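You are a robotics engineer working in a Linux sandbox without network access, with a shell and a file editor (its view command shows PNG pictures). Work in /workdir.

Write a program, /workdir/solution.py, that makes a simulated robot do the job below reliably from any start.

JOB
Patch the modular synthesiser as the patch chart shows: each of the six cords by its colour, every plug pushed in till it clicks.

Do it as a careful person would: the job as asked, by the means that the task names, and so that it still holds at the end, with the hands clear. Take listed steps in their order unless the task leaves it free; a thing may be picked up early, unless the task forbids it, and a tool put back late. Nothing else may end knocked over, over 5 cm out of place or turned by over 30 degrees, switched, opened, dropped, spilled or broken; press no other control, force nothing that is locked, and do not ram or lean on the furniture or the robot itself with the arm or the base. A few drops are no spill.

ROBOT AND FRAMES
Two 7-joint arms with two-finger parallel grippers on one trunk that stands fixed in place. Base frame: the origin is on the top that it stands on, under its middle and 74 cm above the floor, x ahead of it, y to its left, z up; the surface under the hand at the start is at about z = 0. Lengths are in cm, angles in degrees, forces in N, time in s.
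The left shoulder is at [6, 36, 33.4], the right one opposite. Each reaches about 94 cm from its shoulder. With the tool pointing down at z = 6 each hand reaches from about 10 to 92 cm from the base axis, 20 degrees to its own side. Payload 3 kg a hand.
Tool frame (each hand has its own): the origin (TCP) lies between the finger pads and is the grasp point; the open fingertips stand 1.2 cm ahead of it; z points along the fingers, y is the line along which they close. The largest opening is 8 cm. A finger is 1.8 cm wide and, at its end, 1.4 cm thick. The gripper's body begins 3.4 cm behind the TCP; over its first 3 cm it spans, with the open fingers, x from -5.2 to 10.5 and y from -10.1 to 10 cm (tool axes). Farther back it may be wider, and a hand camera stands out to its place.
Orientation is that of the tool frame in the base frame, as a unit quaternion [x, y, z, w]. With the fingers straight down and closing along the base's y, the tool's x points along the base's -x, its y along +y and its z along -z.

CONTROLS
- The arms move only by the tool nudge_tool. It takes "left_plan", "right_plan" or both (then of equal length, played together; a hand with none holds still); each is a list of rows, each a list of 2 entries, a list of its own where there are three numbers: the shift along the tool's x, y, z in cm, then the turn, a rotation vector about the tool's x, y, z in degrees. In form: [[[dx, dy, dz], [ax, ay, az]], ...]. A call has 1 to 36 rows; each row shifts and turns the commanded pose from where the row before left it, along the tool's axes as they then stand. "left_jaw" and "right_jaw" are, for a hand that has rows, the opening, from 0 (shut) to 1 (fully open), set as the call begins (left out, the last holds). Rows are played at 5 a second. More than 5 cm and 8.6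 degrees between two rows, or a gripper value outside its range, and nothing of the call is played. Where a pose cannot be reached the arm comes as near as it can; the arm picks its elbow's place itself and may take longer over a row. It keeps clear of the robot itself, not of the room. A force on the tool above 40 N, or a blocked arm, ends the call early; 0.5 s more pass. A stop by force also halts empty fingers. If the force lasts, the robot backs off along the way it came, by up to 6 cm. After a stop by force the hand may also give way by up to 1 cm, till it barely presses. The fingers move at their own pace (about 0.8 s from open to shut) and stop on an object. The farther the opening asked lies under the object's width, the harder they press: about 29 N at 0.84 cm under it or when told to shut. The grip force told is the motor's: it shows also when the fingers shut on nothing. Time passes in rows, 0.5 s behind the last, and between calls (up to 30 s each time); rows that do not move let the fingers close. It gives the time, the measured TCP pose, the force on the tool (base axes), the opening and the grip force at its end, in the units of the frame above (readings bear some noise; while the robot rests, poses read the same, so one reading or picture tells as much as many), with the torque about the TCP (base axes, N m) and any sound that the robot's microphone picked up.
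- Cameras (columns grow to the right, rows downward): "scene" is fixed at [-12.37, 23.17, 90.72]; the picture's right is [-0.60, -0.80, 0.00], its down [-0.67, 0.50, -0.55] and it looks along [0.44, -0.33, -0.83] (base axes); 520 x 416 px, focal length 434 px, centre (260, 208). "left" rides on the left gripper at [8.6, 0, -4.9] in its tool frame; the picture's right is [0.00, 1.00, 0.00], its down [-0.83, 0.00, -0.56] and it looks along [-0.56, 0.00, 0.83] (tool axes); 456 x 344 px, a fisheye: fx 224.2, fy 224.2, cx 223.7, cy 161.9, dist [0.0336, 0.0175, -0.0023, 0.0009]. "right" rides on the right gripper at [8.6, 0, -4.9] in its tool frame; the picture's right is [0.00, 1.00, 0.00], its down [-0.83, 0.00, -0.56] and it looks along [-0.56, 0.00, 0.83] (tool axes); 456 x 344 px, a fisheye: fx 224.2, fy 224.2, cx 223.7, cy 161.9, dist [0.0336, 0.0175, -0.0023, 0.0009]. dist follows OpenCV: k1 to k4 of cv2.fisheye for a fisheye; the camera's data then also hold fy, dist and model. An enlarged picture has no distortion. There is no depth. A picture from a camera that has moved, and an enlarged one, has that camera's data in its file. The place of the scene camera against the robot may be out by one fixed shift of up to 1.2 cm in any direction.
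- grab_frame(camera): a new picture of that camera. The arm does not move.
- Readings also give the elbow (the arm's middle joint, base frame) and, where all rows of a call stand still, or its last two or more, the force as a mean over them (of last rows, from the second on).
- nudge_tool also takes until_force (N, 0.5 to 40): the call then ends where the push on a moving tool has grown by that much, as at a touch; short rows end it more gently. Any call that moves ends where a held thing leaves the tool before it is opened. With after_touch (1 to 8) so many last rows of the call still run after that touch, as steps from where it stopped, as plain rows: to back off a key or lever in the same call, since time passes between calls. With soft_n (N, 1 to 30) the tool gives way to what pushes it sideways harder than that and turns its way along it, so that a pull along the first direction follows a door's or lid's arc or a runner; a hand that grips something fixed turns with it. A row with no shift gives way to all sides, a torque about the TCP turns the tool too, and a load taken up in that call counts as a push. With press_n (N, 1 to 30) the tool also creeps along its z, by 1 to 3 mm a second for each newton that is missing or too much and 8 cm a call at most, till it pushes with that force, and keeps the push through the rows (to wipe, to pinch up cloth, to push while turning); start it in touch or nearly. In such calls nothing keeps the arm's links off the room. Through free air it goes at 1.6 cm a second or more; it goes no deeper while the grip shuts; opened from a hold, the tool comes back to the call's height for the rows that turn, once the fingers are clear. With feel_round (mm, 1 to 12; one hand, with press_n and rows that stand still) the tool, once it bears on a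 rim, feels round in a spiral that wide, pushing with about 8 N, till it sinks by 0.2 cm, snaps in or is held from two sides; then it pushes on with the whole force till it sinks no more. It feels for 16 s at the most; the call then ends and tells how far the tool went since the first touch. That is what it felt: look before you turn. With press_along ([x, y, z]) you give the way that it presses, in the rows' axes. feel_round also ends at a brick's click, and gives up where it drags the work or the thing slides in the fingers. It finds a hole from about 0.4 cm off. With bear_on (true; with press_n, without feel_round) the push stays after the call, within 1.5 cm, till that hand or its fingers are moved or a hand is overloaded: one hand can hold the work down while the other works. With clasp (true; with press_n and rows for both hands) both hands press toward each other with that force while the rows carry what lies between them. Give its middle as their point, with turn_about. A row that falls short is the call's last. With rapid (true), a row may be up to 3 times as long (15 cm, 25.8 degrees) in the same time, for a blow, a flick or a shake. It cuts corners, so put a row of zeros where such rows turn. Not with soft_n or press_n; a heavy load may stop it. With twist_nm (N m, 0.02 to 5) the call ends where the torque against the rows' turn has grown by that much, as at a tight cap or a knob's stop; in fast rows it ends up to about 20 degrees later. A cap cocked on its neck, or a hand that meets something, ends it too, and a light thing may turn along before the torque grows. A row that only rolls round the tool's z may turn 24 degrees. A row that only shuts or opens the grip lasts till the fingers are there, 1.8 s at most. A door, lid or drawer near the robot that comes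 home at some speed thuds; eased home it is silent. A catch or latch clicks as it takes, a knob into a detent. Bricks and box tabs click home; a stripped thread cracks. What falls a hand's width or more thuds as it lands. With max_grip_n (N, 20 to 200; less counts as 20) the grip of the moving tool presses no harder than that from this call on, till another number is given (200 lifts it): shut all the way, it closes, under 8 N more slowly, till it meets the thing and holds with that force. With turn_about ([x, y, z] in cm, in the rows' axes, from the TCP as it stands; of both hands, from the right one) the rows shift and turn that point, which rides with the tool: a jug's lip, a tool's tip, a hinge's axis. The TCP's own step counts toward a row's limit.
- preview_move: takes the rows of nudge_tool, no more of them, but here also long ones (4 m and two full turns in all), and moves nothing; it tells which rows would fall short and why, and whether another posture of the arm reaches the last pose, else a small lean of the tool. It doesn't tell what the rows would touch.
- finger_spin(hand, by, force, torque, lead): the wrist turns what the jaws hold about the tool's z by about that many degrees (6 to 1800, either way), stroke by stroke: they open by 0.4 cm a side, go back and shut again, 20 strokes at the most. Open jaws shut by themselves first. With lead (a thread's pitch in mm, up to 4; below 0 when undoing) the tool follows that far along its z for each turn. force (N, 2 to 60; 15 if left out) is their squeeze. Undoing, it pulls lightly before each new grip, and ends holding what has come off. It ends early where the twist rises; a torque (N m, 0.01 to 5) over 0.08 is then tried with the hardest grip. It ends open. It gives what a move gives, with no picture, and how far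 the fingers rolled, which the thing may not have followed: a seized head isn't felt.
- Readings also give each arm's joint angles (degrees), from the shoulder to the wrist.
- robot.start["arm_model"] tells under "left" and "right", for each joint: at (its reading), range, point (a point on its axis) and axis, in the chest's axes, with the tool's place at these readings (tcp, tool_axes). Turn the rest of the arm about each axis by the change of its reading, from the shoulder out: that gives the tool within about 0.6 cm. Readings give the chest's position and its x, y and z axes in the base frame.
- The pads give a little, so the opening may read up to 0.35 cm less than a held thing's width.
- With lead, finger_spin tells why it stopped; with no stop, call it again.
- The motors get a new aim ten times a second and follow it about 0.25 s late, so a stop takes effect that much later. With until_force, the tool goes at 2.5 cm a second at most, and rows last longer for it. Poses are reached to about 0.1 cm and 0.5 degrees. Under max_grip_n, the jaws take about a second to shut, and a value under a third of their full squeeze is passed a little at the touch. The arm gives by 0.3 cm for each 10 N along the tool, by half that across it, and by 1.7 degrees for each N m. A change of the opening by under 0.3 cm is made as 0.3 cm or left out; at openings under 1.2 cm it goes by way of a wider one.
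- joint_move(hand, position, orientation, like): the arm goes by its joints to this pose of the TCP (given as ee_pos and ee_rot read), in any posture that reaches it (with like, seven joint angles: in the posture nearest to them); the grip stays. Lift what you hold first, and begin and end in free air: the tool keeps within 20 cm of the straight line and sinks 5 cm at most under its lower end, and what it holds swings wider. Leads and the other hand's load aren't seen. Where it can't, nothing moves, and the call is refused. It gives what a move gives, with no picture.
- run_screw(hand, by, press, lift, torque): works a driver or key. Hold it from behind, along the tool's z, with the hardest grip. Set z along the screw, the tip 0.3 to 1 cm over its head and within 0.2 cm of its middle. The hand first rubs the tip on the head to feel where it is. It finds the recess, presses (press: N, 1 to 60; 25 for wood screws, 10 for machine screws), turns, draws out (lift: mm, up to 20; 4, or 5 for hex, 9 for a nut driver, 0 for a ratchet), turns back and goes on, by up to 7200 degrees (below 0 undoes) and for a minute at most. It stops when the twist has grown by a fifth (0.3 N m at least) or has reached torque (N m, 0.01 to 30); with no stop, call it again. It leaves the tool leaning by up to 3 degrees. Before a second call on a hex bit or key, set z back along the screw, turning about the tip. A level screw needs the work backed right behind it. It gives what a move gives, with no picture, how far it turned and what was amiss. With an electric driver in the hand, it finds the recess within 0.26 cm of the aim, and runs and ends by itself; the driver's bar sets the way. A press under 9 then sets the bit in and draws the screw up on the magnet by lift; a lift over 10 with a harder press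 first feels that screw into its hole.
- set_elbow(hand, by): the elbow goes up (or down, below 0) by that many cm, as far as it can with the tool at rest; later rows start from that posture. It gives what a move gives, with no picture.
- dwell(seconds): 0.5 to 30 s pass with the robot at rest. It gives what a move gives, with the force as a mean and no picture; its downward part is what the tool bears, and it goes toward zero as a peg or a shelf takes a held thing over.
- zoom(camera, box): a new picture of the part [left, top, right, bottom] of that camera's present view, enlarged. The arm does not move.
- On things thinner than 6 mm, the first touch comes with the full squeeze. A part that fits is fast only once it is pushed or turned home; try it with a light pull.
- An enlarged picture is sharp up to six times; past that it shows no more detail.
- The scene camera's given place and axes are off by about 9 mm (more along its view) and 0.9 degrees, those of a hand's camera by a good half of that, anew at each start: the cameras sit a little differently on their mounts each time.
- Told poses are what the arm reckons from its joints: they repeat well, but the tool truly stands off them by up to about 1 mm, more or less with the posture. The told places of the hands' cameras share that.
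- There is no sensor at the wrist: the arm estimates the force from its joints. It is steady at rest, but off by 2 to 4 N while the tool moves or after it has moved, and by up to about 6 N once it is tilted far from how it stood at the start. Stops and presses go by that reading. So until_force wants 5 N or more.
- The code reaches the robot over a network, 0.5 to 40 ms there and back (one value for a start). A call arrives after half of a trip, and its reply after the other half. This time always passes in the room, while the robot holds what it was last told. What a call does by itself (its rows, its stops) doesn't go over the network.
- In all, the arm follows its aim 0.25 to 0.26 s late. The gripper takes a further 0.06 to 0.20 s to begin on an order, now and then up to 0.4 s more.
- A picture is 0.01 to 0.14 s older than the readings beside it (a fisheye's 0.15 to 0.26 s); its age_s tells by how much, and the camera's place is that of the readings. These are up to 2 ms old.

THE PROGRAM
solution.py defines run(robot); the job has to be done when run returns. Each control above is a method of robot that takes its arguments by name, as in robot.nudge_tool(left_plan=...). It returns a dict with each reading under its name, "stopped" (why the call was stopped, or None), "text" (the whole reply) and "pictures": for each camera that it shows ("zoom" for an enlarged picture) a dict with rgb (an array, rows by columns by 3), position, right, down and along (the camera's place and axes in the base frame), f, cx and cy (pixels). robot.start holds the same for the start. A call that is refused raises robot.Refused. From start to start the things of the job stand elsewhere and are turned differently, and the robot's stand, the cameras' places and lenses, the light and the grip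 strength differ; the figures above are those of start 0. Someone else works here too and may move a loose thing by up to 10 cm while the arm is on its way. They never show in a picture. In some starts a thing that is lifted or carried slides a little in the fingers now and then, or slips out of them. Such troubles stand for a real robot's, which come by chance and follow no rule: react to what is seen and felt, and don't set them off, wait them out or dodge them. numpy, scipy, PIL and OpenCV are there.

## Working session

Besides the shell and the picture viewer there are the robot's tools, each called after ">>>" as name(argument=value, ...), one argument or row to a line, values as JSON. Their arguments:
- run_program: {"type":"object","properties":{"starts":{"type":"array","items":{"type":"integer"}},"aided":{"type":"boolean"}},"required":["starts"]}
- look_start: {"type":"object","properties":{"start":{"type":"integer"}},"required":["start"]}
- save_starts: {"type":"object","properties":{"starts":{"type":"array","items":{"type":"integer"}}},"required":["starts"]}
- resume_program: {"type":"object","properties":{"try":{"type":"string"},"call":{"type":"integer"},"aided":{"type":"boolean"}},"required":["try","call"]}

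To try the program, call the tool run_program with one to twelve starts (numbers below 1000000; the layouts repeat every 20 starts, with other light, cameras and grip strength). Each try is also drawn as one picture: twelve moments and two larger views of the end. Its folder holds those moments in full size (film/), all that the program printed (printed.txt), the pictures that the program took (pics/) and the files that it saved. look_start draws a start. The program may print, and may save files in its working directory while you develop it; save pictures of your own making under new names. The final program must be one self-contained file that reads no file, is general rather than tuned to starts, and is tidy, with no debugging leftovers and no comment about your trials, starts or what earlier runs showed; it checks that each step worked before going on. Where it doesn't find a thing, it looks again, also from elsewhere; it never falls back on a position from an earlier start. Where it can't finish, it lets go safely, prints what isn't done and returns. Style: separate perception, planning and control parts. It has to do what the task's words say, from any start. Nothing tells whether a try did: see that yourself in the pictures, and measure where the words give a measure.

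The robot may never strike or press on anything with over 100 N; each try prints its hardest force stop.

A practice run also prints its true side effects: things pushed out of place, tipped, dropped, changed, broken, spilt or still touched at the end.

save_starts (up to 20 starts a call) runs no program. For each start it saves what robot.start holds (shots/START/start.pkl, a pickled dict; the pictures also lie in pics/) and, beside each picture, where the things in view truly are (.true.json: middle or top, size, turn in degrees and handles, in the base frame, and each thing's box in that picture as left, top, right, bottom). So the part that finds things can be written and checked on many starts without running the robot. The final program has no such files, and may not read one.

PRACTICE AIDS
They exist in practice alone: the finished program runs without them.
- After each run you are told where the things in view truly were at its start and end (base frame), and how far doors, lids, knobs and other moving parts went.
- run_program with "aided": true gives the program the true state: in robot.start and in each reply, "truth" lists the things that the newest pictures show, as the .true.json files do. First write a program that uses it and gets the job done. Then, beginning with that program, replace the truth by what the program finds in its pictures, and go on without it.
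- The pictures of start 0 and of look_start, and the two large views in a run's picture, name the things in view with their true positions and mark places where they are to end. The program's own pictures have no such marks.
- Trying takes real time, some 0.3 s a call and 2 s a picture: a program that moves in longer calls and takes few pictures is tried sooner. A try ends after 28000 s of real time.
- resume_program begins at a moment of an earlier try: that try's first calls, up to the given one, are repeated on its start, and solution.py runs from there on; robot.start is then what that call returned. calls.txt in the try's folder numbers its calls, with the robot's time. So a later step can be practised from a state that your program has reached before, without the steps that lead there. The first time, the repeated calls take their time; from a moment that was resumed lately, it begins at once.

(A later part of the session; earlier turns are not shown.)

```bash
cd /workdir; sed -n 372,430p dev/src/20_see.py; cat dev/src/30_plan.py
```

```text
    pixels = view.project(carry(plug, points))
    normals = unit(view.project(carry(plug, points + 0.01 * outward)) - pixels)
    scale = view.focal[0] / length(origin(plug) - view.eye)
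    band = max(6, int(0.3 * scale))
    steps = np.arange(-int(2 * reach * scale) - band - 4, int(2 * reach * scale) + band + 5) / 2
    lines = pixels[:, None] + normals[:, None] * steps[:, None]
    rgb = np.sqrt(sample_pixels(cv2.GaussianBlur(view.rgb.astype(np.float32), (0, 0), 1.0), lines))
    slope = np.nan_to_num(length(np.gradient(rgb, axis=1))) * 2
    share = ndimage.uniform_filter1d(np.nan_to_num(sample_pixels(image, lines)), band, axis=1)
    inside, outside = np.roll(share, band // 2 + 2, 1), np.roll(share, -band // 2 - 2, 1)
    crest = slope >= ndimage.maximum_filter1d(slope, 5, axis=1)
    merit = crest * np.sqrt(slope) * (0.15 + inside) * (1.15 - outside) * (1 - 0.4 * (steps / steps[-1]) ** 2)
    best = merit[:, band:-band].argmax(1) + band
    rows = np.arange(len(points))
    around = best[:, None] + np.arange(-3, 4)
    mass = np.maximum(slope[rows[:, None], around] - 0.6 * slope[rows, best][:, None], 0) + 1e-9
    found = pixels + normals * ((mass * steps[around]).sum(1) / mass.sum(1))[:, None]
    return points, found, normals / scale, np.clip(merit[rows, best] / 0.4, 0, 1) ** 2


def fit_plug(views, colour, plug, spread, opening=None, foreign=()):
    """The plug's pose that best explains its outline, and the share of the outline that agrees.

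    `spread` tells how far each of the five numbers of the pose may be off. With an `opening` all is in the frame of
    the tool that holds the plug. The views numbered in `foreign` share an unknown small shift of their camera.
    """
    images = [tint(view, colour).astype(np.float32) for view in views]
    numbers = np.r_[match_outline(views, images, plug, np.array(spread), opening), 0, 0, 0]
    log('   rough', numbers[:5])  #DBG
    spread = np.r_[spread, 0.1, 0.1, 0.1]

    def unpack(numbers):
        placed = [view.placed(view.pose @ at(numbers[5:])) if k in foreign else view for k, view in enumerate(views)]
        return placed, plug @ tweak(np.r_[numbers[:5], 0])

    def misses(numbers, traces):
        placed, pose = unpack(numbers)
        return np.concatenate([((view.project(carry(pose, points)) - found) * normals).sum(1)
                               for view, (points, found, normals, _) in zip(placed, traces)])

    for reach in np.geomspace(0.22, 0.08, 4):
        placed, pose = unpack(numbers)
        traces = [trace_outline(view, image, pose, reach, opening) for view, image in zip(placed, images)]
        weights = np.concatenate([trace[3] for trace in traces])
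        for _ in range(4):
            now = misses(numbers, traces)
            slopes = np.stack([misses(numbers + 1e-3 * step, traces) - now for step in np.eye(8)], 1) / 1e-3
            trust = weights / (1 + (now / (0.45 * reach)) ** 2) ** 2 / (0.4 * reach) ** 2
            normal = slopes.T @ (slopes * trust[:, None]) + np.diag(spread ** -2.0)
            numbers = numbers - np.linalg.solve(normal, slopes.T @ (trust * now) + numbers / spread ** 2)
    good = (abs(misses(numbers, traces)) < 0.055) & (weights > 0.3)
    fit_plug.last = (unpack(numbers), traces, good)  #DBG
    log('   fit', numbers, 'good', good.mean().round(2), len(good), 'sd', np.sqrt(np.diag(np.linalg.inv(normal)))[:5])  #DBG
    return unpack(numbers)[1], good.mean() if len(good) else 0.0


# ======================================================================================
# Planning
# ======================================================================================


def hand_spheres(opening):
    """Spheres (x, y, z, radius) that cover the gripper, in the tool frame; the camera comes last."""
    fingers = [(0, side * (opening / 2 + out), z, radius) for side in (-1, 1)
               for out, z, radius in ((0.65, 0.25, 0.95), (1.0, -1.2, 1.1), (1.5, -2.6, 1.3))]
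    palm = [(0, y, -5.5, 2.4) for y in np.linspace(-8.4, 8.4, 7)] + [(0, y, -8.0, 3.4) for y in (-7, -3.5, 0, 3.5, 7)]
    flange = [(0, 0, z, 5.2) for z in (-13, -18, -23)]
    return np.array(fingers + palm + flange + [(-3.5, 0, -7.3, 2.6), (5.0, 0, -8.0, 1.8), (8.6, 0, -5.2, 2.5)])


HAND_SPHERES = len(hand_spheres(0))
FENCE_AHEAD, FENCE_ASIDE, FENCE_LEAST = 76.0, 64.0, 51.0
AIM_ABOVE = 12.0


class Arm:
    """Kinematics and bulk of one arm."""

    def __init__(self, model, chest, rng):
        self.rest = np.array(model["at"])
        self.low, self.high = np.array(model["range"]).T
        self.points = np.array(model["point"]) + chest
        self.axes = unit(np.array(model["axis"], float))
        self.cross = np.array([np.cross(np.eye(3), axis) for axis in self.axes])
        self.tool = frame(np.array(model["tcp"]) + chest, model["tool_axes"][2], model["tool_axes"][0])
        self.shoulder, upper, elbow, wrist = self.points[1:5]
        crook = wrist + self.axes[4] * ((elbow - wrist) @ self.axes[4])
        self.bulk = [(2, self.shoulder + t * (upper - self.shoulder), 8.5) for t in (0.1, 0.45, 0.8)]
        self.bulk += [(3, elbow, 9.0), (3, crook, 7.5)]
        self.bulk += [(4, crook + t * (wrist - crook), r) for t, r in ((0.25, 7), (0.5, 7.5), (0.75, 9), (1, 9))]
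        self.stock = rng.uniform([-130, -65, -90, 30, -125, -10, -195], [130, 65, 90, 165, 125, 160, 105], (40000, 7))
        self.stock[:, [2, 4]] *= rng.uniform(0.2, 1, (len(self.stock), 1))
        self.index = cKDTree(self.features(self.forward(self.stock)[0]))

    @staticmethod
    def features(poses):
        return np.concatenate([origin(poses) / 18, poses[:, :3, 2], 0.6 * poses[:, :3, 0]], 1)

    def forward(self, joints):
        """Tool poses, and the motion of each link since the model's posture."""
        angles = np.radians(joints - self.rest)[..., None, None]
        steps = np.tile(np.eye(4), (len(joints), 7, 1, 1))
        steps[..., :3, :3] += np.sin(angles) * self.cross + (1 - np.cos(angles)) * (self.cross @ self.cross)
        steps[..., :3, 3] = self.points - (steps[..., :3, :3] @ self.points[..., None])[..., 0]
        for k in range(1, 7):
            steps[:, k] = steps[:, k - 1] @ steps[:, k]
        return steps[:, 6] @ self.tool, steps

    def seeds(self, poses, count):
        """Stock postures whose tool stands near each pose."""
        return self.stock[self.index.query(self.features(poses), count)[1]]

    def solve(self, poses, joints, rounds):
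        """Damped inverse kinematics that shuns the joint limits; also tells which poses are reached."""
        for left in range(rounds, -1, -1):
            tool, links = self.forward(joints)
            twist = np.radians(rotation_vector(poses[:, :3, :3] @ np.swapaxes(tool[:, :3, :3], 1, 2)))
            error = np.concatenate([(origin(poses) - origin(tool)) / 30, twist], 1)
            if not left:
                return joints, length(error) < 0.004
            axes = (links[..., :3, :3] @ self.axes[..., None])[..., 0]
            points = (links[..., :3, :3] @ self.points[..., None])[..., 0] + origin(links)
            across = np.concatenate([np.cross(axes, origin(tool)[:, None] - points) / 30, axes], 2)
            jacobian = np.swapaxes(across, 1, 2)
            wish = np.maximum(self.low + 25 - joints, 0) - np.maximum(joints - self.high + 25, 0)
            wish[:, 2] -= 0.08 * joints[:, 2]
            wish = np.radians(wish)[..., None] * (left > 3)
            step = wish + across @ np.linalg.solve(jacobian @ across + 1e-3 * np.eye(6), error[..., None] - jacobian @ wish)
            step = np.degrees(step[..., 0])
            step /= np.maximum(1, np.abs(step).max(1, keepdims=True) / 25)
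            joints = np.clip(joints + step, self.low, self.high)

    def margin(self, joints):
        return (np.minimum(joints - self.low, self.high - joints) * [1, 1, 1, 1.5, 1, 1, 1]).min(-1)

    def spheres(self, joints, opening):
        """Centres and radii of spheres round the gripper, then round the links from the shoulder out."""
        tool, links = self.forward(joints)
        hand = hand_spheres(opening)
        bulk = np.stack([carry(links[:, link], centre) for link, centre, _ in self.bulk], 1)
        return np.concatenate([carry(tool, hand[:, :3]), bulk], 1), np.r_[hand[:, 3], [r for *_, r in self.bulk]]


class World:
    """What the arms must not touch, as named boxes with rounded edges."""

    def __init__(self, arms):
        self.boxes = {}
        self.put("table", shift(30, 0, -50), (200, 200, 50))
        self.put("post", shift(z=60), (0, 0, 60), 6.5)
        self.put("post clamp", shift(z=6), (2, 0, 3), 5.5)
        for hand, arm in arms.items():
            x, y, z = arm.shoulder
            self.put(f"{hand} foot", shift(x - 4, y), (4, 0, 6), 9)
            self.put(f"{hand} column", shift(x, y, z / 2), (0, 0, z / 2), 10)
        self.put("fence ahead", shift(x=FENCE_AHEAD + 50), (50, 200, 200))

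    def put(self, name, pose, half, rounding=0.0):
        self.boxes[name] = (inverse(pose), np.array(half, float), rounding)

    def fence(self, left, right):
        """Keeps the arms between two upright planes."""
        self.put("fence left", shift(y=left + 50), (200, 50, 200))
        self.put("fence right", shift(y=right - 50), (200, 50, 200))

    def drop(self, prefix):
        self.boxes = {name: box for name, box in self.boxes.items() if not name.startswith(prefix)}

    def distance(self, points, without=()):
        """Signed distance from each point to the nearest box whose name starts with none of `without`."""
        flat = np.ascontiguousarray(points.reshape(-1, 3).T)
        nearest = np.full(flat.shape[1], np.inf)
        for name, (back, half, rounding) in self.boxes.items():
            if not name.startswith(tuple(without)):
                over = np.abs(back[:3, :3] @ flat + back[:3, 3:]) - half[:, None]
                outside = np.sqrt((np.maximum(over, 0) ** 2).sum(0))
                nearest = np.minimum(nearest, outside + np.minimum(over.max(0), 0) - rounding)
        return nearest.reshape(points.shape[:-1])


def sphere_gaps(first, second):
    """Gaps between all pairs of two batches of spheres."""
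    (a, a_radii), (b, b_radii) = first, second
    squares = (a ** 2).sum(-1)[:, :, None] + (b ** 2).sum(-1)[:, None] - 2 * a @ np.swapaxes(b, 1, 2)
    return np.sqrt(np.maximum(squares, 0)) - a_radii[:, None] - b_radii


class Chain:
    """Poses that a hand passes on straight lines, the arm's postures there, and how awkward they are."""

    def __init__(self, hand, poses, joints, costs, choice=None):
        self.choice = int(np.argmin(costs)) if choice is None else choice
        self.hand, self.cost = hand, costs[self.choice]
        self.poses, self.joints = np.stack(np.broadcast_arrays(*poses))[:, self.choice], joints[:, self.choice]


class Motion:
    """Finds postures and collision-free ways for one arm at a time."""

    def __init__(self, start):
        self.rng = np.random.default_rng(0)
        chest = np.array(start["chest position"])
        self.arms = {hand: Arm(start["arm_model"][hand], chest, self.rng) for hand in HANDS}
        self.world = World(self.arms)
        self.parked = {}

    def choose_parking(self):
        """Folds each arm up above its base, turned as far outward as there is room."""
        postures = np.array([[swivel, -45, 0, 115, 0, 105, 0] for swivel in range(-40, 11, 5)], float)
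        for hand in HANDS:
            self.parked[hand] = postures[np.argmax(np.minimum(self.clearance(hand, postures, 8), 2))]

    def clearance(self, hand, joints, opening, other=None, without=()):
        """The least gap between an arm and the world, its own upper arm and the other arm."""
        centres, radii = self.arms[hand].spheres(joints, opening)
        upper = np.zeros(len(radii), bool)
        upper[HAND_SPHERES:HAND_SPHERES + 3] = True
        gaps = [self.world.distance(centres[:, ~upper], without) - radii[~upper],
                self.world.distance(centres[:, upper], (hand,)) - radii[upper],
                sphere_gaps((centres[:, :HAND_SPHERES], radii[:HAND_SPHERES]), (centres[:, upper], radii[upper]))]
        if other is not None:
            gaps.append(sphere_gaps((centres, radii), self.arms[OTHER[hand]].spheres(np.atleast_2d(other), 8)))
        return np.min([gap.reshape(len(joints), -1).min(1) for gap in gaps], 0)

    def stage(self, hand, poses, opening, now=None, other=None, without=(), tries=3):
        """Postures for chains of poses, poses[step][choice], that follow one another on straight lines.

        Returns joints[step][choice] and a cost for each choice, infinite where it can't be done.
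        """
        arm, poses = self.arms[hand], np.stack(np.broadcast_arrays(*poses))
        steps, count = poses.shape[:2]
        best, costs = np.zeros((steps, count, 7)), np.full(count, np.inf)
        spheres = hand_spheres(opening)
        free = np.flatnonzero((self.world.distance(carry(poses, spheres[:, :3]), without) > spheres[:, 3]).all((0, 2)))
        if not len(free):
            return best, costs
        joints = arm.seeds(poses[0, free], tries + 1)
        if now is not None:
            joints[:, -1] = now
        choice, joints = np.repeat(free, tries + 1), joints.reshape(-1, 7)
        chain, cost = np.zeros((0, len(choice), 7)), np.zeros(len(choice))
        for step in range(steps):
            before = joints
            joints, reached = arm.solve(poses[step, choice], before, 12 if step else 24)
            margin, gap = arm.margin(joints), self.clearance(hand, joints, opening, other, without)
            cost += (np.maximum(22 - margin, 0) / 8) ** 2 / steps + (np.abs(joints[:, 2]) / 70) ** 2 / steps
            cost += np.maximum(1.5 - gap, 0) / steps
            if step:
                reached &= np.abs(joints - before)[:, :6].max(1) < 60
            elif now is not None:
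                cost += length(joints - now) / 150
            good = reached & (margin > 7) & (gap > 0)
            chain = np.concatenate([chain, joints[None]])[:, good]
            choice, joints, cost = choice[good], joints[good], cost[good]
            if not len(choice):
                return best, costs
        for k in np.argsort(-cost):
            best[:, choice[k]], costs[choice[k]] = chain[:, k], cost[k]
        return best, costs

    def best(self, hand, poses, price, opening, now=None, without=()):
        """The cheapest of several chains, with the other arm parked."""
        joints, costs = self.stage(hand, poses, opening, now, self.parked[OTHER[hand]], without)
        return Chain(hand, poses, joints, costs + price)

    def route(self, hand, start, goal, opening, other, rule=None, without=()):
        """Postures to pass through by joint moves; `rule` tells for tool poses whether the load allows them."""
        arm = self.arms[hand]
        ends = np.array([start, goal])
        tools = arm.forward(ends)[0]
        room = self.clearance(hand, ends, opening, other, without) - 0.3

        def allowed(joints):
< truncated lines 274-319 >
...- points)[..., None, :] * (np.geomspace(2.5 / 60, 0.9, 14)[:, None])
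        clear = (self.world.distance(samples, ("table", "unseen", "fence")) > 0).all(-1)
        way = (points - eyes)[..., None, :] / span
        for hand, posture in joints.items():
            centres, radii = self.arms[hand].spheres(posture[None], 8)
            offset = centres[0] - eyes[..., None, :]
            along = (offset * way).sum(-1)
            hit = (along > 0) & (along < span[..., 0]) & (length(offset) > radii)
            clear &= ~(hit & ((offset ** 2).sum(-1) - along ** 2 < radii ** 2)).any(-1)
        return clear

    def viewpoint(self, hand, mount, target, distance, direction, spread, now, other):
        """A posture from which the hand's camera sees a target from about that distance and direction."""
        direction = unit(np.asarray(direction, float))
        offsets = unit(direction + self.rng.normal(0, np.radians(spread) / 1.5, (90, 3)))
        eyes = target + offsets * distance
        poses = [frame(eyes, -offsets, self.rng.normal(size=eyes.shape)) @ turn("x", -AIM_ABOVE) @ inverse(mount)]
        joints, costs = self.stage(hand, poses, 8, now, other, tries=2)
        costs += 2 * (np.degrees(length(offsets - direction)) / spread) ** 2
        costs[~self.in_sight(eyes, target, {OTHER[hand]: other})] = np.inf
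        costs[self.clearance(hand, joints[0], 8, other) < 2.5] = np.inf
        return Chain(hand, poses, joints, costs)


# Where the tools stand in the frame of the plug that they hold.
GIVE = frame((0.8, 0, 0.1), (-1, 0, 0), (0, 0, 1))
TAKE = shift(z=-2.2)
TAIL = np.array([0, 0, -BARREL_LENGTH - SLEEVE_LENGTH])
PICK_OPENING, TAKE_OPENING, LOOSE_OPENING = 2.5, 4.5, 1.9
ROLL = 42.0
FINGERTIP, FINGER_HALF_WIDTH = 1.2, 0.9
HOVER, AIM_HEIGHT, OVER_PLUGS, FULL_DROP, HANGING = 7.0, 2.4, 16.0, 35.0, 43.0

# `thing` is a lying plug or piece of cord, `hold` the tool's pose in its frame, and `drop`, for a piece of cord,
# how far the longer end will hang.
Grasp = namedtuple("Grasp", "thing hold drop")
Transfer = namedtuple("Transfer", "cost grasp pick offer take jack insertion landing")
Scene = namedtuple("Scene", "jacks anchor seated litter postures")


def lifted(pose, height):
    """The same pose at another height."""
    return shift(z=height - pose[..., 2, 3]) @ pose


def between(first, second, share):
    """A pose on the straight way from one pose to another."""
    change = inverse(first) @ second
    return first @ at(origin(change) * share) @ spin(rotation_vector(change) * share)


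def squared(values, scale):
    return (np.maximum(values, 0) / scale) ** 2


def leaning_holds(depth, middle):
    """Holds on a lying thing, from both ends and at several leans, with the fingertips a depth under its axis."""
    way, lean = grid((0, 180), (0, -12, 18, 32))
    corner = shift(FINGER_HALF_WIDTH * np.sign(lean), 0, -FINGERTIP)
    return shift(-depth, 0, middle) @ turn("x", way) @ turn("y", lean - 90) @ corner, lean


class Planner:
    """Works out how a plug gets from the table through both hands into its jack."""

    def __init__(self, motion, panel):
        self.motion, self.world, self.panel = motion, motion.world, panel

    def mouth(self, jack):
        return carry(self.panel, JACKS[jack])

    def anchor(self, jack):
        """Where the cord leaves a plug that sits in the jack."""
        return self.mouth(jack) - TAIL

    def pick(self, hand, grasp, scene):
        """Down to a grasp and up again: till the cord hangs free, or a little towards its anchor."""
        tool = grasp.thing @ grasp.hold
        if scene.anchor is None:
            x, y, z = grid((0, 10, 20, -8), (0, -12, 12, -24, 24), (HANGING, HANGING - 12))
            tops, price = shift(x, y) @ lifted(tool, z), np.hypot(x, y) / 20 + (HANGING - z) / 6
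        else:
            price, z = grid((0.15, 0.35, 0.6), (21, 17))
            tops = at((scene.anchor - origin(tool)) * [1, 1, 0] * price[:, None]) @ lifted(tool, z)
        hover = tool @ shift(z=-HOVER)
        poses = [hover, tool, hover] + [between(hover, tops, share) for share in (1 / 3, 2 / 3, 1)]
        return self.motion.best(hand, poses, price, PICK_OPENING, scene.postures[hand], ("table",))

    def insertion(self, hand, jack, cord_way, seated):
        """Down into a jack, with the side where the cord leaves the fingers turned about the given way."""
        tools = self.panel @ at(JACKS[jack]) @ turn("z", np.arange(0, 360, 10)) @ DOWNWARD @ TAKE
        price = squared(np.degrees(np.arccos(np.clip(-tools[:, :3, 0] @ cord_way, -1, 1))) - 25, 40)
        for other in seated:
            x, y, _ = carry(inverse(tools), self.mouth(other)).T
            price += 1.5 * ((x > 0) & (x < 6) & (abs(y) < 1.6)) + squared(4.2 - np.hypot(2 * x, y), 0.8)
        poses = [lifted(tools, OVER_PLUGS), shift(z=AIM_HEIGHT) @ tools, tools]
        return self.motion.best(hand, poses, price, LOOSE_OPENING, None, ("synth",))

    def pickers(self, jacks, seated):
        """The hands whose partner can put a plug into one of the jacks."""
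        return [OTHER[hand] for hand in HANDS
                if any(self.insertion(hand, jack, self.panel[:3, 0], seated).cost < 6 for jack in jacks)]

    def handover(self, pick, insertion, anchor, landing):
        """The giver's chain (lay the cord, offer, draw back) and the taker's (look from both sides, line up, take, roll both ways)."""
        motion, giver, taker, count = self.motion, pick.hand, insertion.hand, 300
        if landing is None:
            places = anchor + motion.rng.uniform([-11, -12, 12], [7, 12, 17], (count, 3))
            price = squared(length(places - anchor) - 16, 3)
        else:
            places = carry(landing, motion.rng.uniform([20, -6, -22], [26, 6, -13], (count, 3)))
            price = squared(length(places - origin(landing)) - 27, 3)
        outward = np.sign(motion.arms[giver].shoulder[1]) * 90
        azimuth, tilt, roll = motion.rng.uniform([outward - 90, 52, -25], [outward + 90, 88, 25], (count, 3)).T
        level = at(places) @ turn("z", azimuth) @ turn("y", 180 - tilt) @ turn("z", 180)
        give, take = level @ turn("z", roll) @ GIVE, level @ TAKE
        offers = [give, give @ shift(3, 0, -8)]
        wait = take @ shift(3, 0, -6)
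        takes = [wait @ turn("z", -ROLL), wait @ turn("z", ROLL), take @ shift(z=-3), take,
                 take @ turn("z", -ROLL), take @ turn("z", ROLL)]
        if landing is not None:
            over = at(origin(landing) - carry(level, (0, 0, -7))) @ give
            offers[:0] = lifted(over, HANGING), lifted(over, FULL_DROP + 1), between(lifted(over, FULL_DROP + 1), give, 0.5)
        offer_joints, costs = motion.stage(giver, offers, 3, pick.joints[-1], tries=2)
        costs += price + squared(abs(roll), 30)
        kept = np.argsort(costs)[:100]
        offers, takes = [poses[kept] for poses in offers], [poses[kept] for poses in takes]
        take_joints, take_costs = motion.stage(taker, takes, TAKE_OPENING, insertion.joints[0], tries=2)
        offer_joints, costs = offer_joints[:, kept], costs[kept] + take_costs
        for offer, take in ((-2, 0), (-2, 1), (-2, 3), (-1, 4), (-1, 5)):
            gaps = sphere_gaps(motion.arms[giver].spheres(offer_joints[offer], 3),
                               motion.arms[taker].spheres(take_joints[take], 3))
            gaps[:, :HAND_SPHERES, :HAND_SPHERES] = np.inf
            costs += np.where(gaps.min((1, 2)) < 1.5, np.inf, squared(5 - gaps.min((1, 2)), 3))
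        for hand, chain in ((giver, offer_joints), (taker, take_joints)):
            for joints in chain:
                costs[motion.clearance(hand, joints, 3, motion.parked[OTHER[hand]]) < 1] = np.inf
        return Chain(giver, offers, offer_joints, costs), Chain(taker, takes, take_joints, costs)

    def resting(self, plugs, pickers, litter, scatter):
        """For places where a plug might lie, give or take a scatter, how hard it would be to pick up."""
        room = self.world.distance(carry(plugs, [(0, 0, -4), (0, 0, 0), (0, 0, 4)]), ("table",)).min(1)
        costs, free = np.where(room > 3, squared(5 + scatter - room, 3), np.inf), room > 3
        if len(litter):
            costs += squared(3 + scatter - cKDTree(litter).query(origin(plugs))[0], 4)
        for side, back in ((0, 0), (1, 1), (-1, 1)):
            tools = plugs[free] @ shift(0, side * scatter, -back * scatter / 2) @ turn("x", -7 * side * scatter) @ GIVE
            picks = [self.motion.stage(hand, [tools, lifted(tools, 10)], PICK_OPENING, None,
                                       self.motion.parked[OTHER[hand]], ("table",), 1)[1] for hand in pickers]
            costs[free] += np.min(picks + [np.full(len(tools), 8.0)], 0) / 2
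        return costs

    def landings(self, scene):
        """Triples of cost, first jack and a place where the cord's other plug may wait; the best first."""
        options = []
        for first, second in (scene.jacks, scene.jacks[::-1]):
            angle, reach = grid(np.arange(0, 360, 10), (21.0, 25.0, 28.0))
            plugs = at(self.mouth(first) * [1, 1, 0]) @ turn("z", angle) @ shift(reach, 0, BARREL_RADIUS) @ LYING
            costs = self.resting(plugs, self.pickers([second], scene.seated), scene.litter, 3) + squared(reach - 25, 4)
            options += [(cost, first, plug) for cost, plug in zip(costs, plugs) if cost < 12]
        return sorted(options, key=lambda option: option[0])

    def transfer(self, plugs, scene):
        """The best way to get one of the lying plugs into one of the open jacks; None if there is none."""
        plans, landings = [], None
        grasps = [Grasp(plug, GIVE, None) for plug in plugs]
        for giver in self.pickers(scene.jacks, scene.seated) if plugs else ():
            pick, grasp = min(((self.pick(giver, grasp, scene), grasp) for grasp in grasps), key=lambda pair: pair[0].cost)
            log('   plan', giver, 'pick', round(pick.cost, 1))  #DBG
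            if pick.cost > 7:
                continue
            if landings is None:
                landings = self.landings(scene) if scene.anchor is None else [(0, scene.jacks[0], None)] * 3
            tried = 0
            for cost, jack, landing in landings:
                if tried == 8 or any(plan.cost < cost + pick.cost + 4 for plan in plans):
                    break
                cord_way = self.panel[:3, 0] if landing is None else landing[:3, 2]
                insertion = self.insertion(OTHER[giver], jack, cord_way, scene.seated)
                if np.isfinite(insertion.cost):
                    offer, take = self.handover(pick, insertion, scene.anchor, landing)
                    log('     try', jack, 'landing', round(cost, 1), '' if landing is None else origin(landing)[:2], 'insertion', round(insertion.cost, 1), 'handover', round(offer.cost, 1), origin(take.poses[3]), take.poses[3][:3, 2])  #DBG
                    tried, cost = tried + 1, cost + pick.cost + insertion.cost + offer.cost
                    plans.append(Transfer(cost, grasp, pick, offer, take, jack, insertion, landing))
        return min((plan for plan in plans if np.isfinite(plan.cost)), key=lambda plan: plan.cost, default=None)

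    def staging(self, grasp, pick, pickers, scene):
        """A chain that lays a picked cord out so that one of the pickers can take its plug."""
        rng, count = self.motion.rng, 700
        if scene.anchor is None:
            x, y, way = rng.uniform([8, -70, 0], [52, 70, 360], (count, 3)).T
            plugs = shift(x, y, BARREL_RADIUS) @ turn("z", way) @ LYING
            cord = self.world.distance(carry(plugs, np.linspace((0, 0, -4), (0, 0, -24), 6)), ("table",)).min(1)
            plugs, price = plugs[cord > 1], squared(6 - cord[cord > 1], 4)
        else:
            angle, reach, way = rng.uniform([0, 16, -50], [360, 28, 50], (count // 2, 3)).T
            plugs = at(scene.anchor * [1, 1, 0]) @ turn("z", angle) @ shift(reach, 0, BARREL_RADIUS) @ turn("z", way) @ LYING
            price = squared(abs(way), 50)
        price = price + self.resting(plugs, pickers, scene.litter, 3 if grasp.drop else 1)
        plugs, price = plugs[np.argsort(price)[:60]], np.sort(price)[:60]
        if grasp.drop:
            plugs, price = np.repeat(plugs, 4, 0), np.repeat(price, 4)
            hold = turn("x", rng.uniform(0, 360, len(plugs))) @ shift(x=1.5) @ GIVE
            drop, over, down = grasp.drop, plugs @ hold, plugs @ shift(z=-0.8 * grasp.drop) @ hold
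        else:
            drop, over, down = FULL_DROP, plugs @ shift(z=-22) @ grasp.hold, plugs @ grasp.hold
        low = shift(z=4) @ down
        poses = [lifted(down, OVER_PLUGS)]
        if scene.anchor is None:
            poses = [lifted(over, HANGING), lifted(over, drop + 1), between(lifted(over, drop + 1), low, 0.5)]
        return self.motion.best(pick.hand, poses + [low, down], price, PICK_OPENING, pick.joints[-1], ("table",))

    def restaging(self, plugs, cord, scene):
        """A grasp on a plug or the cord, its pick and a better way to lay it out; None if there is none."""
        grasps, price = [], []
        for plug in plugs:
            for hold, lean in zip(*leaning_holds(BARREL_RADIUS - 0.15, -BARREL_LENGTH / 2)):
                grasps.append(Grasp(plug, hold, None))
                price.append(abs(lean) / 25)
        for piece in cord if scene.anchor is None else ():
            near = min([length(origin(piece) - carry(plug, TAIL)) for plug in plugs], default=8)
            for hold, lean in zip(*leaning_holds(CORD_RADIUS, 0)):
                grasps.append(Grasp(piece, hold, max(FULL_DROP - near, 20)))
                price.append(1.5 + near / 10 + squared(abs(lean), 22))
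        if not grasps:
            return None
        tools = np.array([grasp.thing @ grasp.hold for grasp in grasps])
        if len(scene.litter):
            price = price + squared(3 - cKDTree(scene.litter[:, :2]).query(origin(tools)[:, :2])[0], 1)
        costs = np.concatenate([price + self.motion.stage(hand, [tools @ shift(z=-HOVER), tools], PICK_OPENING, None,
                                                          self.motion.parked[OTHER[hand]], ("table",))[1] for hand in HANDS])
        pickers, tried = self.pickers(scene.jacks, scene.seated), dict.fromkeys(HANDS, 0)
        for k in np.argsort(costs)[:min(30, np.isfinite(costs).sum())]:
            hand, grasp = HANDS[k // len(grasps)], grasps[k % len(grasps)]
            pick = self.pick(hand, grasp, scene)
            if pick.cost < 12 and tried[hand] < 3:
                tried[hand] += 1
                staging = self.staging(grasp, pick, pickers, scene)
                log('   restage', hand, 'drop', grasp.drop, origin(grasp.thing)[:2], pick.poses[1][:3, 2], 'costs', round(costs[k], 1), round(pick.cost, 1), round(staging.cost, 1), origin(staging.poses[0])[:2], origin(staging.poses[-1])[:2], pickers)  #DBG
                if staging.cost < 12:
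                    return grasp, pick, staging
        return None
```

```bash
cd /workdir; cat dev/src/40_ctrl.py
```

```text
# ======================================================================================
# Control
# ======================================================================================

STILL = [[0, 0, 0], [0, 0, 0]]


class Rig:
    """The robot's arms, grippers and cameras, with its newest readings."""

    def __init__(self, robot):
        self.robot, self.state = robot, robot.start
        self.lenses, self.mounts = {}, {}
        for hand in HANDS:
            self.lenses[hand] = robot.start["pictures"].get(hand) or robot.grab_frame(camera=hand)["pictures"][hand]
            self.mounts[hand] = inverse(self.pose(hand)) @ told_pose(self.lenses[hand])
        self.corrections = {hand: np.eye(4) for hand in HANDS}
        self.casts = {camera: np.zeros(2) for camera in HANDS + ("scene",)}
        self.aims = {hand: self.pose(hand) for hand in HANDS}
        self.settled = False
        self.shots = 0  #DBG

    def pose(self, hand):
        pose = at(self.state[f"{hand}_ee_pos"])
        pose[:3, :3] = Rotation.from_quat(self.state[f"{hand}_ee_rot"]).as_matrix()
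        return pose

    def joints(self, hand):
        return np.array(self.state[f"{hand}_joint angles"])

    def width(self, hand):
        return self.state[f"{hand}_width"]

    def force(self, hand):
        return np.array(self.state[f"{hand}_force"])

    def heard_click(self):
        return any(sound in self.state["text"].partition("heard:")[2] for sound in ("snap", "click"))

    def mount(self, hand):
        return self.mounts[hand] @ self.corrections[hand]

    def call(self, control, **arguments):
        self.state = getattr(self.robot, control)(**arguments)
        self.settled = control == "dwell"
        extra = [l for l in self.state['text'].split('\n') if not l.startswith(('left_', 'right_', 'chest', 'time_s', 'left joints', 'right joints', 'left ', 'right '))]  #DBG
        for h in HANDS:  #DBG
            if h + '_plan' in arguments or arguments.get('hand') == h: log(f"   t={self.state['time_s']} {control} {h} p {origin(self.pose(h))} F {self.force(h)} w {self.width(h)} q {self.joints(h).round().astype(int)}", self.state['stopped'] or '', extra or '')  #DBG
        return self.state

    def play(self, hand, rows, opening=None, **options):
        """Plays rows; returns why they stopped early, if they did."""
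        if opening is not None:
            options[f"{hand}_jaw"] = float(np.clip(opening / 8, 0, 1))
        for first in range(0, len(rows), 36):
            if self.call("nudge_tool", **{f"{hand}_plan": rows[first:first + 36]}, **options)["stopped"]:
                break
        return self.state["stopped"]

    def go(self, hand, *targets, step=3.0, loaded=False, **options):
        """Leads the tool through targets on straight lines; returns why it stopped early, if it did.

        A `loaded` arm gives, so then the way starts from where the tool was last sent, not from where it stands.
        """
        rows, here = [], self.aims[hand] if loaded else self.pose(hand)
        for target in targets:
            change = inverse(here) @ target
            way, twist = origin(change), rotation_vector(change)
            count = int(max(1, np.ceil(length(way) / step), np.ceil(length(twist) / 7.5)))
            rows += [[carry(spin(-twist * k / count), way / count).tolist(), (twist / count).tolist()] for k in range(count)]
            here = target
        stopped = self.play(hand, rows, **options)
        self.aims[hand] = self.pose(hand) if stopped else here
        return stopped

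    def move(self, hand, *targets, **options):
        """A straight move through free air that has to arrive."""
        for _ in range(2):
            stopped = self.go(hand, *targets, **options)
            miss = inverse(self.pose(hand)) @ targets[-1]
            if not stopped and length(origin(miss)) < 0.4 and length(rotation_vector(miss)) < 2.5:
                return
            if stopped or length(origin(miss)) > 2.5:
                break
            log('   MISS', origin(miss), rotation_vector(miss))  #DBG
            targets, options["loaded"] = targets[-1:], False
        raise Mishap(f"the {hand} hand fell short ({stopped or 'out of reach'})")

    def swing(self, hand, pose, joints):
        """A move by the joints to a pose, in about the given posture; False if the robot refuses it."""
        quaternion = Rotation.from_matrix(pose[:3, :3]).as_quat()
        try:
            self.call("joint_move", hand=hand, position=origin(pose).tolist(), orientation=quaternion.tolist(),
                      like=joints.tolist())
        except self.robot.Refused as refusal:  #DBG
            log('   REFUSED', hand, origin(pose), pose[:3, 2], joints.round(1).tolist(), 'from', self.joints(hand).tolist(), 'other', self.joints(OTHER[hand]).tolist(), refusal); return False  #DBG
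        except self.robot.Refused:
            return False
        if np.abs(self.joints(hand) - joints).max() > 8: log('   POSTURE wanted', joints.round().astype(int))  #DBG
        if self.state["stopped"] or length(origin(self.pose(hand)) - origin(pose)) > 1.5:
            raise Mishap(f"the {hand} arm was stopped ({self.state['stopped']})")
        return True

    def grip(self, hand, opening):
        """Sets the jaws and returns the opening they come to."""
        self.play(hand, [STILL] * 3, opening)
        return self.width(hand)

    def settle(self):
        if not self.settled:
            self.call("dwell", seconds=0.5)

    def look(self, camera, target=None, radius=None, tag=''):
        """A picture, for a hand's camera enlarged round a target if one is given."""
        self.settle()
        if target is None:
            reply = self.robot.grab_frame(camera=camera)
            picture = reply["pictures"][camera]
        else:
            lens = View(self.lenses[camera]).placed(self.pose(camera) @ self.mount(camera))
            size = np.array(lens.rgb.shape[1::-1])
            half = np.clip(lens.focal[0] * np.arctan2(radius, length(target - lens.eye)), 30, size[1] / 2)
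            middle = np.clip(lens.project(target), half, size - half)
            reply = self.robot.zoom(camera=camera, box=[int(round(v)) for v in np.r_[middle - half, middle + half]])
            picture = reply["pictures"]["zoom"]
        view = View(picture, cast=self.casts[camera])
        if camera in HANDS:
            view = view.placed(view.pose @ self.corrections[camera])
        self.shots += 1  #DBG
        name = f'v{self.shots:03d}_{tag}_{camera}'  #DBG
        log('   shot', name)  #DBG
        pickle.dump(dict(picture=dict(picture), pose=view.pose, tools={h: self.pose(h) for h in HANDS}, joints={h: self.joints(h) for h in HANDS}, widths={h: self.width(h) for h in HANDS}, truth=reply.get('truth'), target=target, mounts=self.mounts, cast=view.cast, note=getattr(self, 'note', None)), open(name + '.pkl', 'wb'))  #DBG
        self.truth = reply.get('truth')  #DBG
        return view
def true_grip(rig, colour, hand, nominal, grip, share):  #DBG
    if not rig.truth: return grip, share  #DBG
    T = rig.truth['things'] if isinstance(rig.truth, dict) else rig.truth  #DBG
    tool = rig.pose(hand)  #DBG
    t = min((x for x in T if x['name'] == colour + ' patch plug'), key=lambda x: length(np.array(x['centre']) - origin(tool)))  #DBG
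    c = carry(inverse(tool), t['centre']); a = np.arange(-20, 20, .1)  #DBG
    G = turn('y', a) @ nominal; tilt = np.degrees(np.arccos(abs((tool @ G)[:, 2, 2])))  #DBG
    k = np.argmin(abs(tilt - t['tilt']) + .01 * abs(a)); g = G[k]  #DBG
    g[:3, 3] = c * [1, 0, 1] + 1.2 * g[:3, 2]  #DBG
    log('  TRUE', origin(inverse(nominal) @ g), 'pitch', a[k].round(1), 'y', c[1].round(2), '| fit', origin(inverse(nominal) @ grip), rotation_vector(inverse(nominal) @ grip), round(share, 2))  #DBG
    return g, 1.0  #DBG
```

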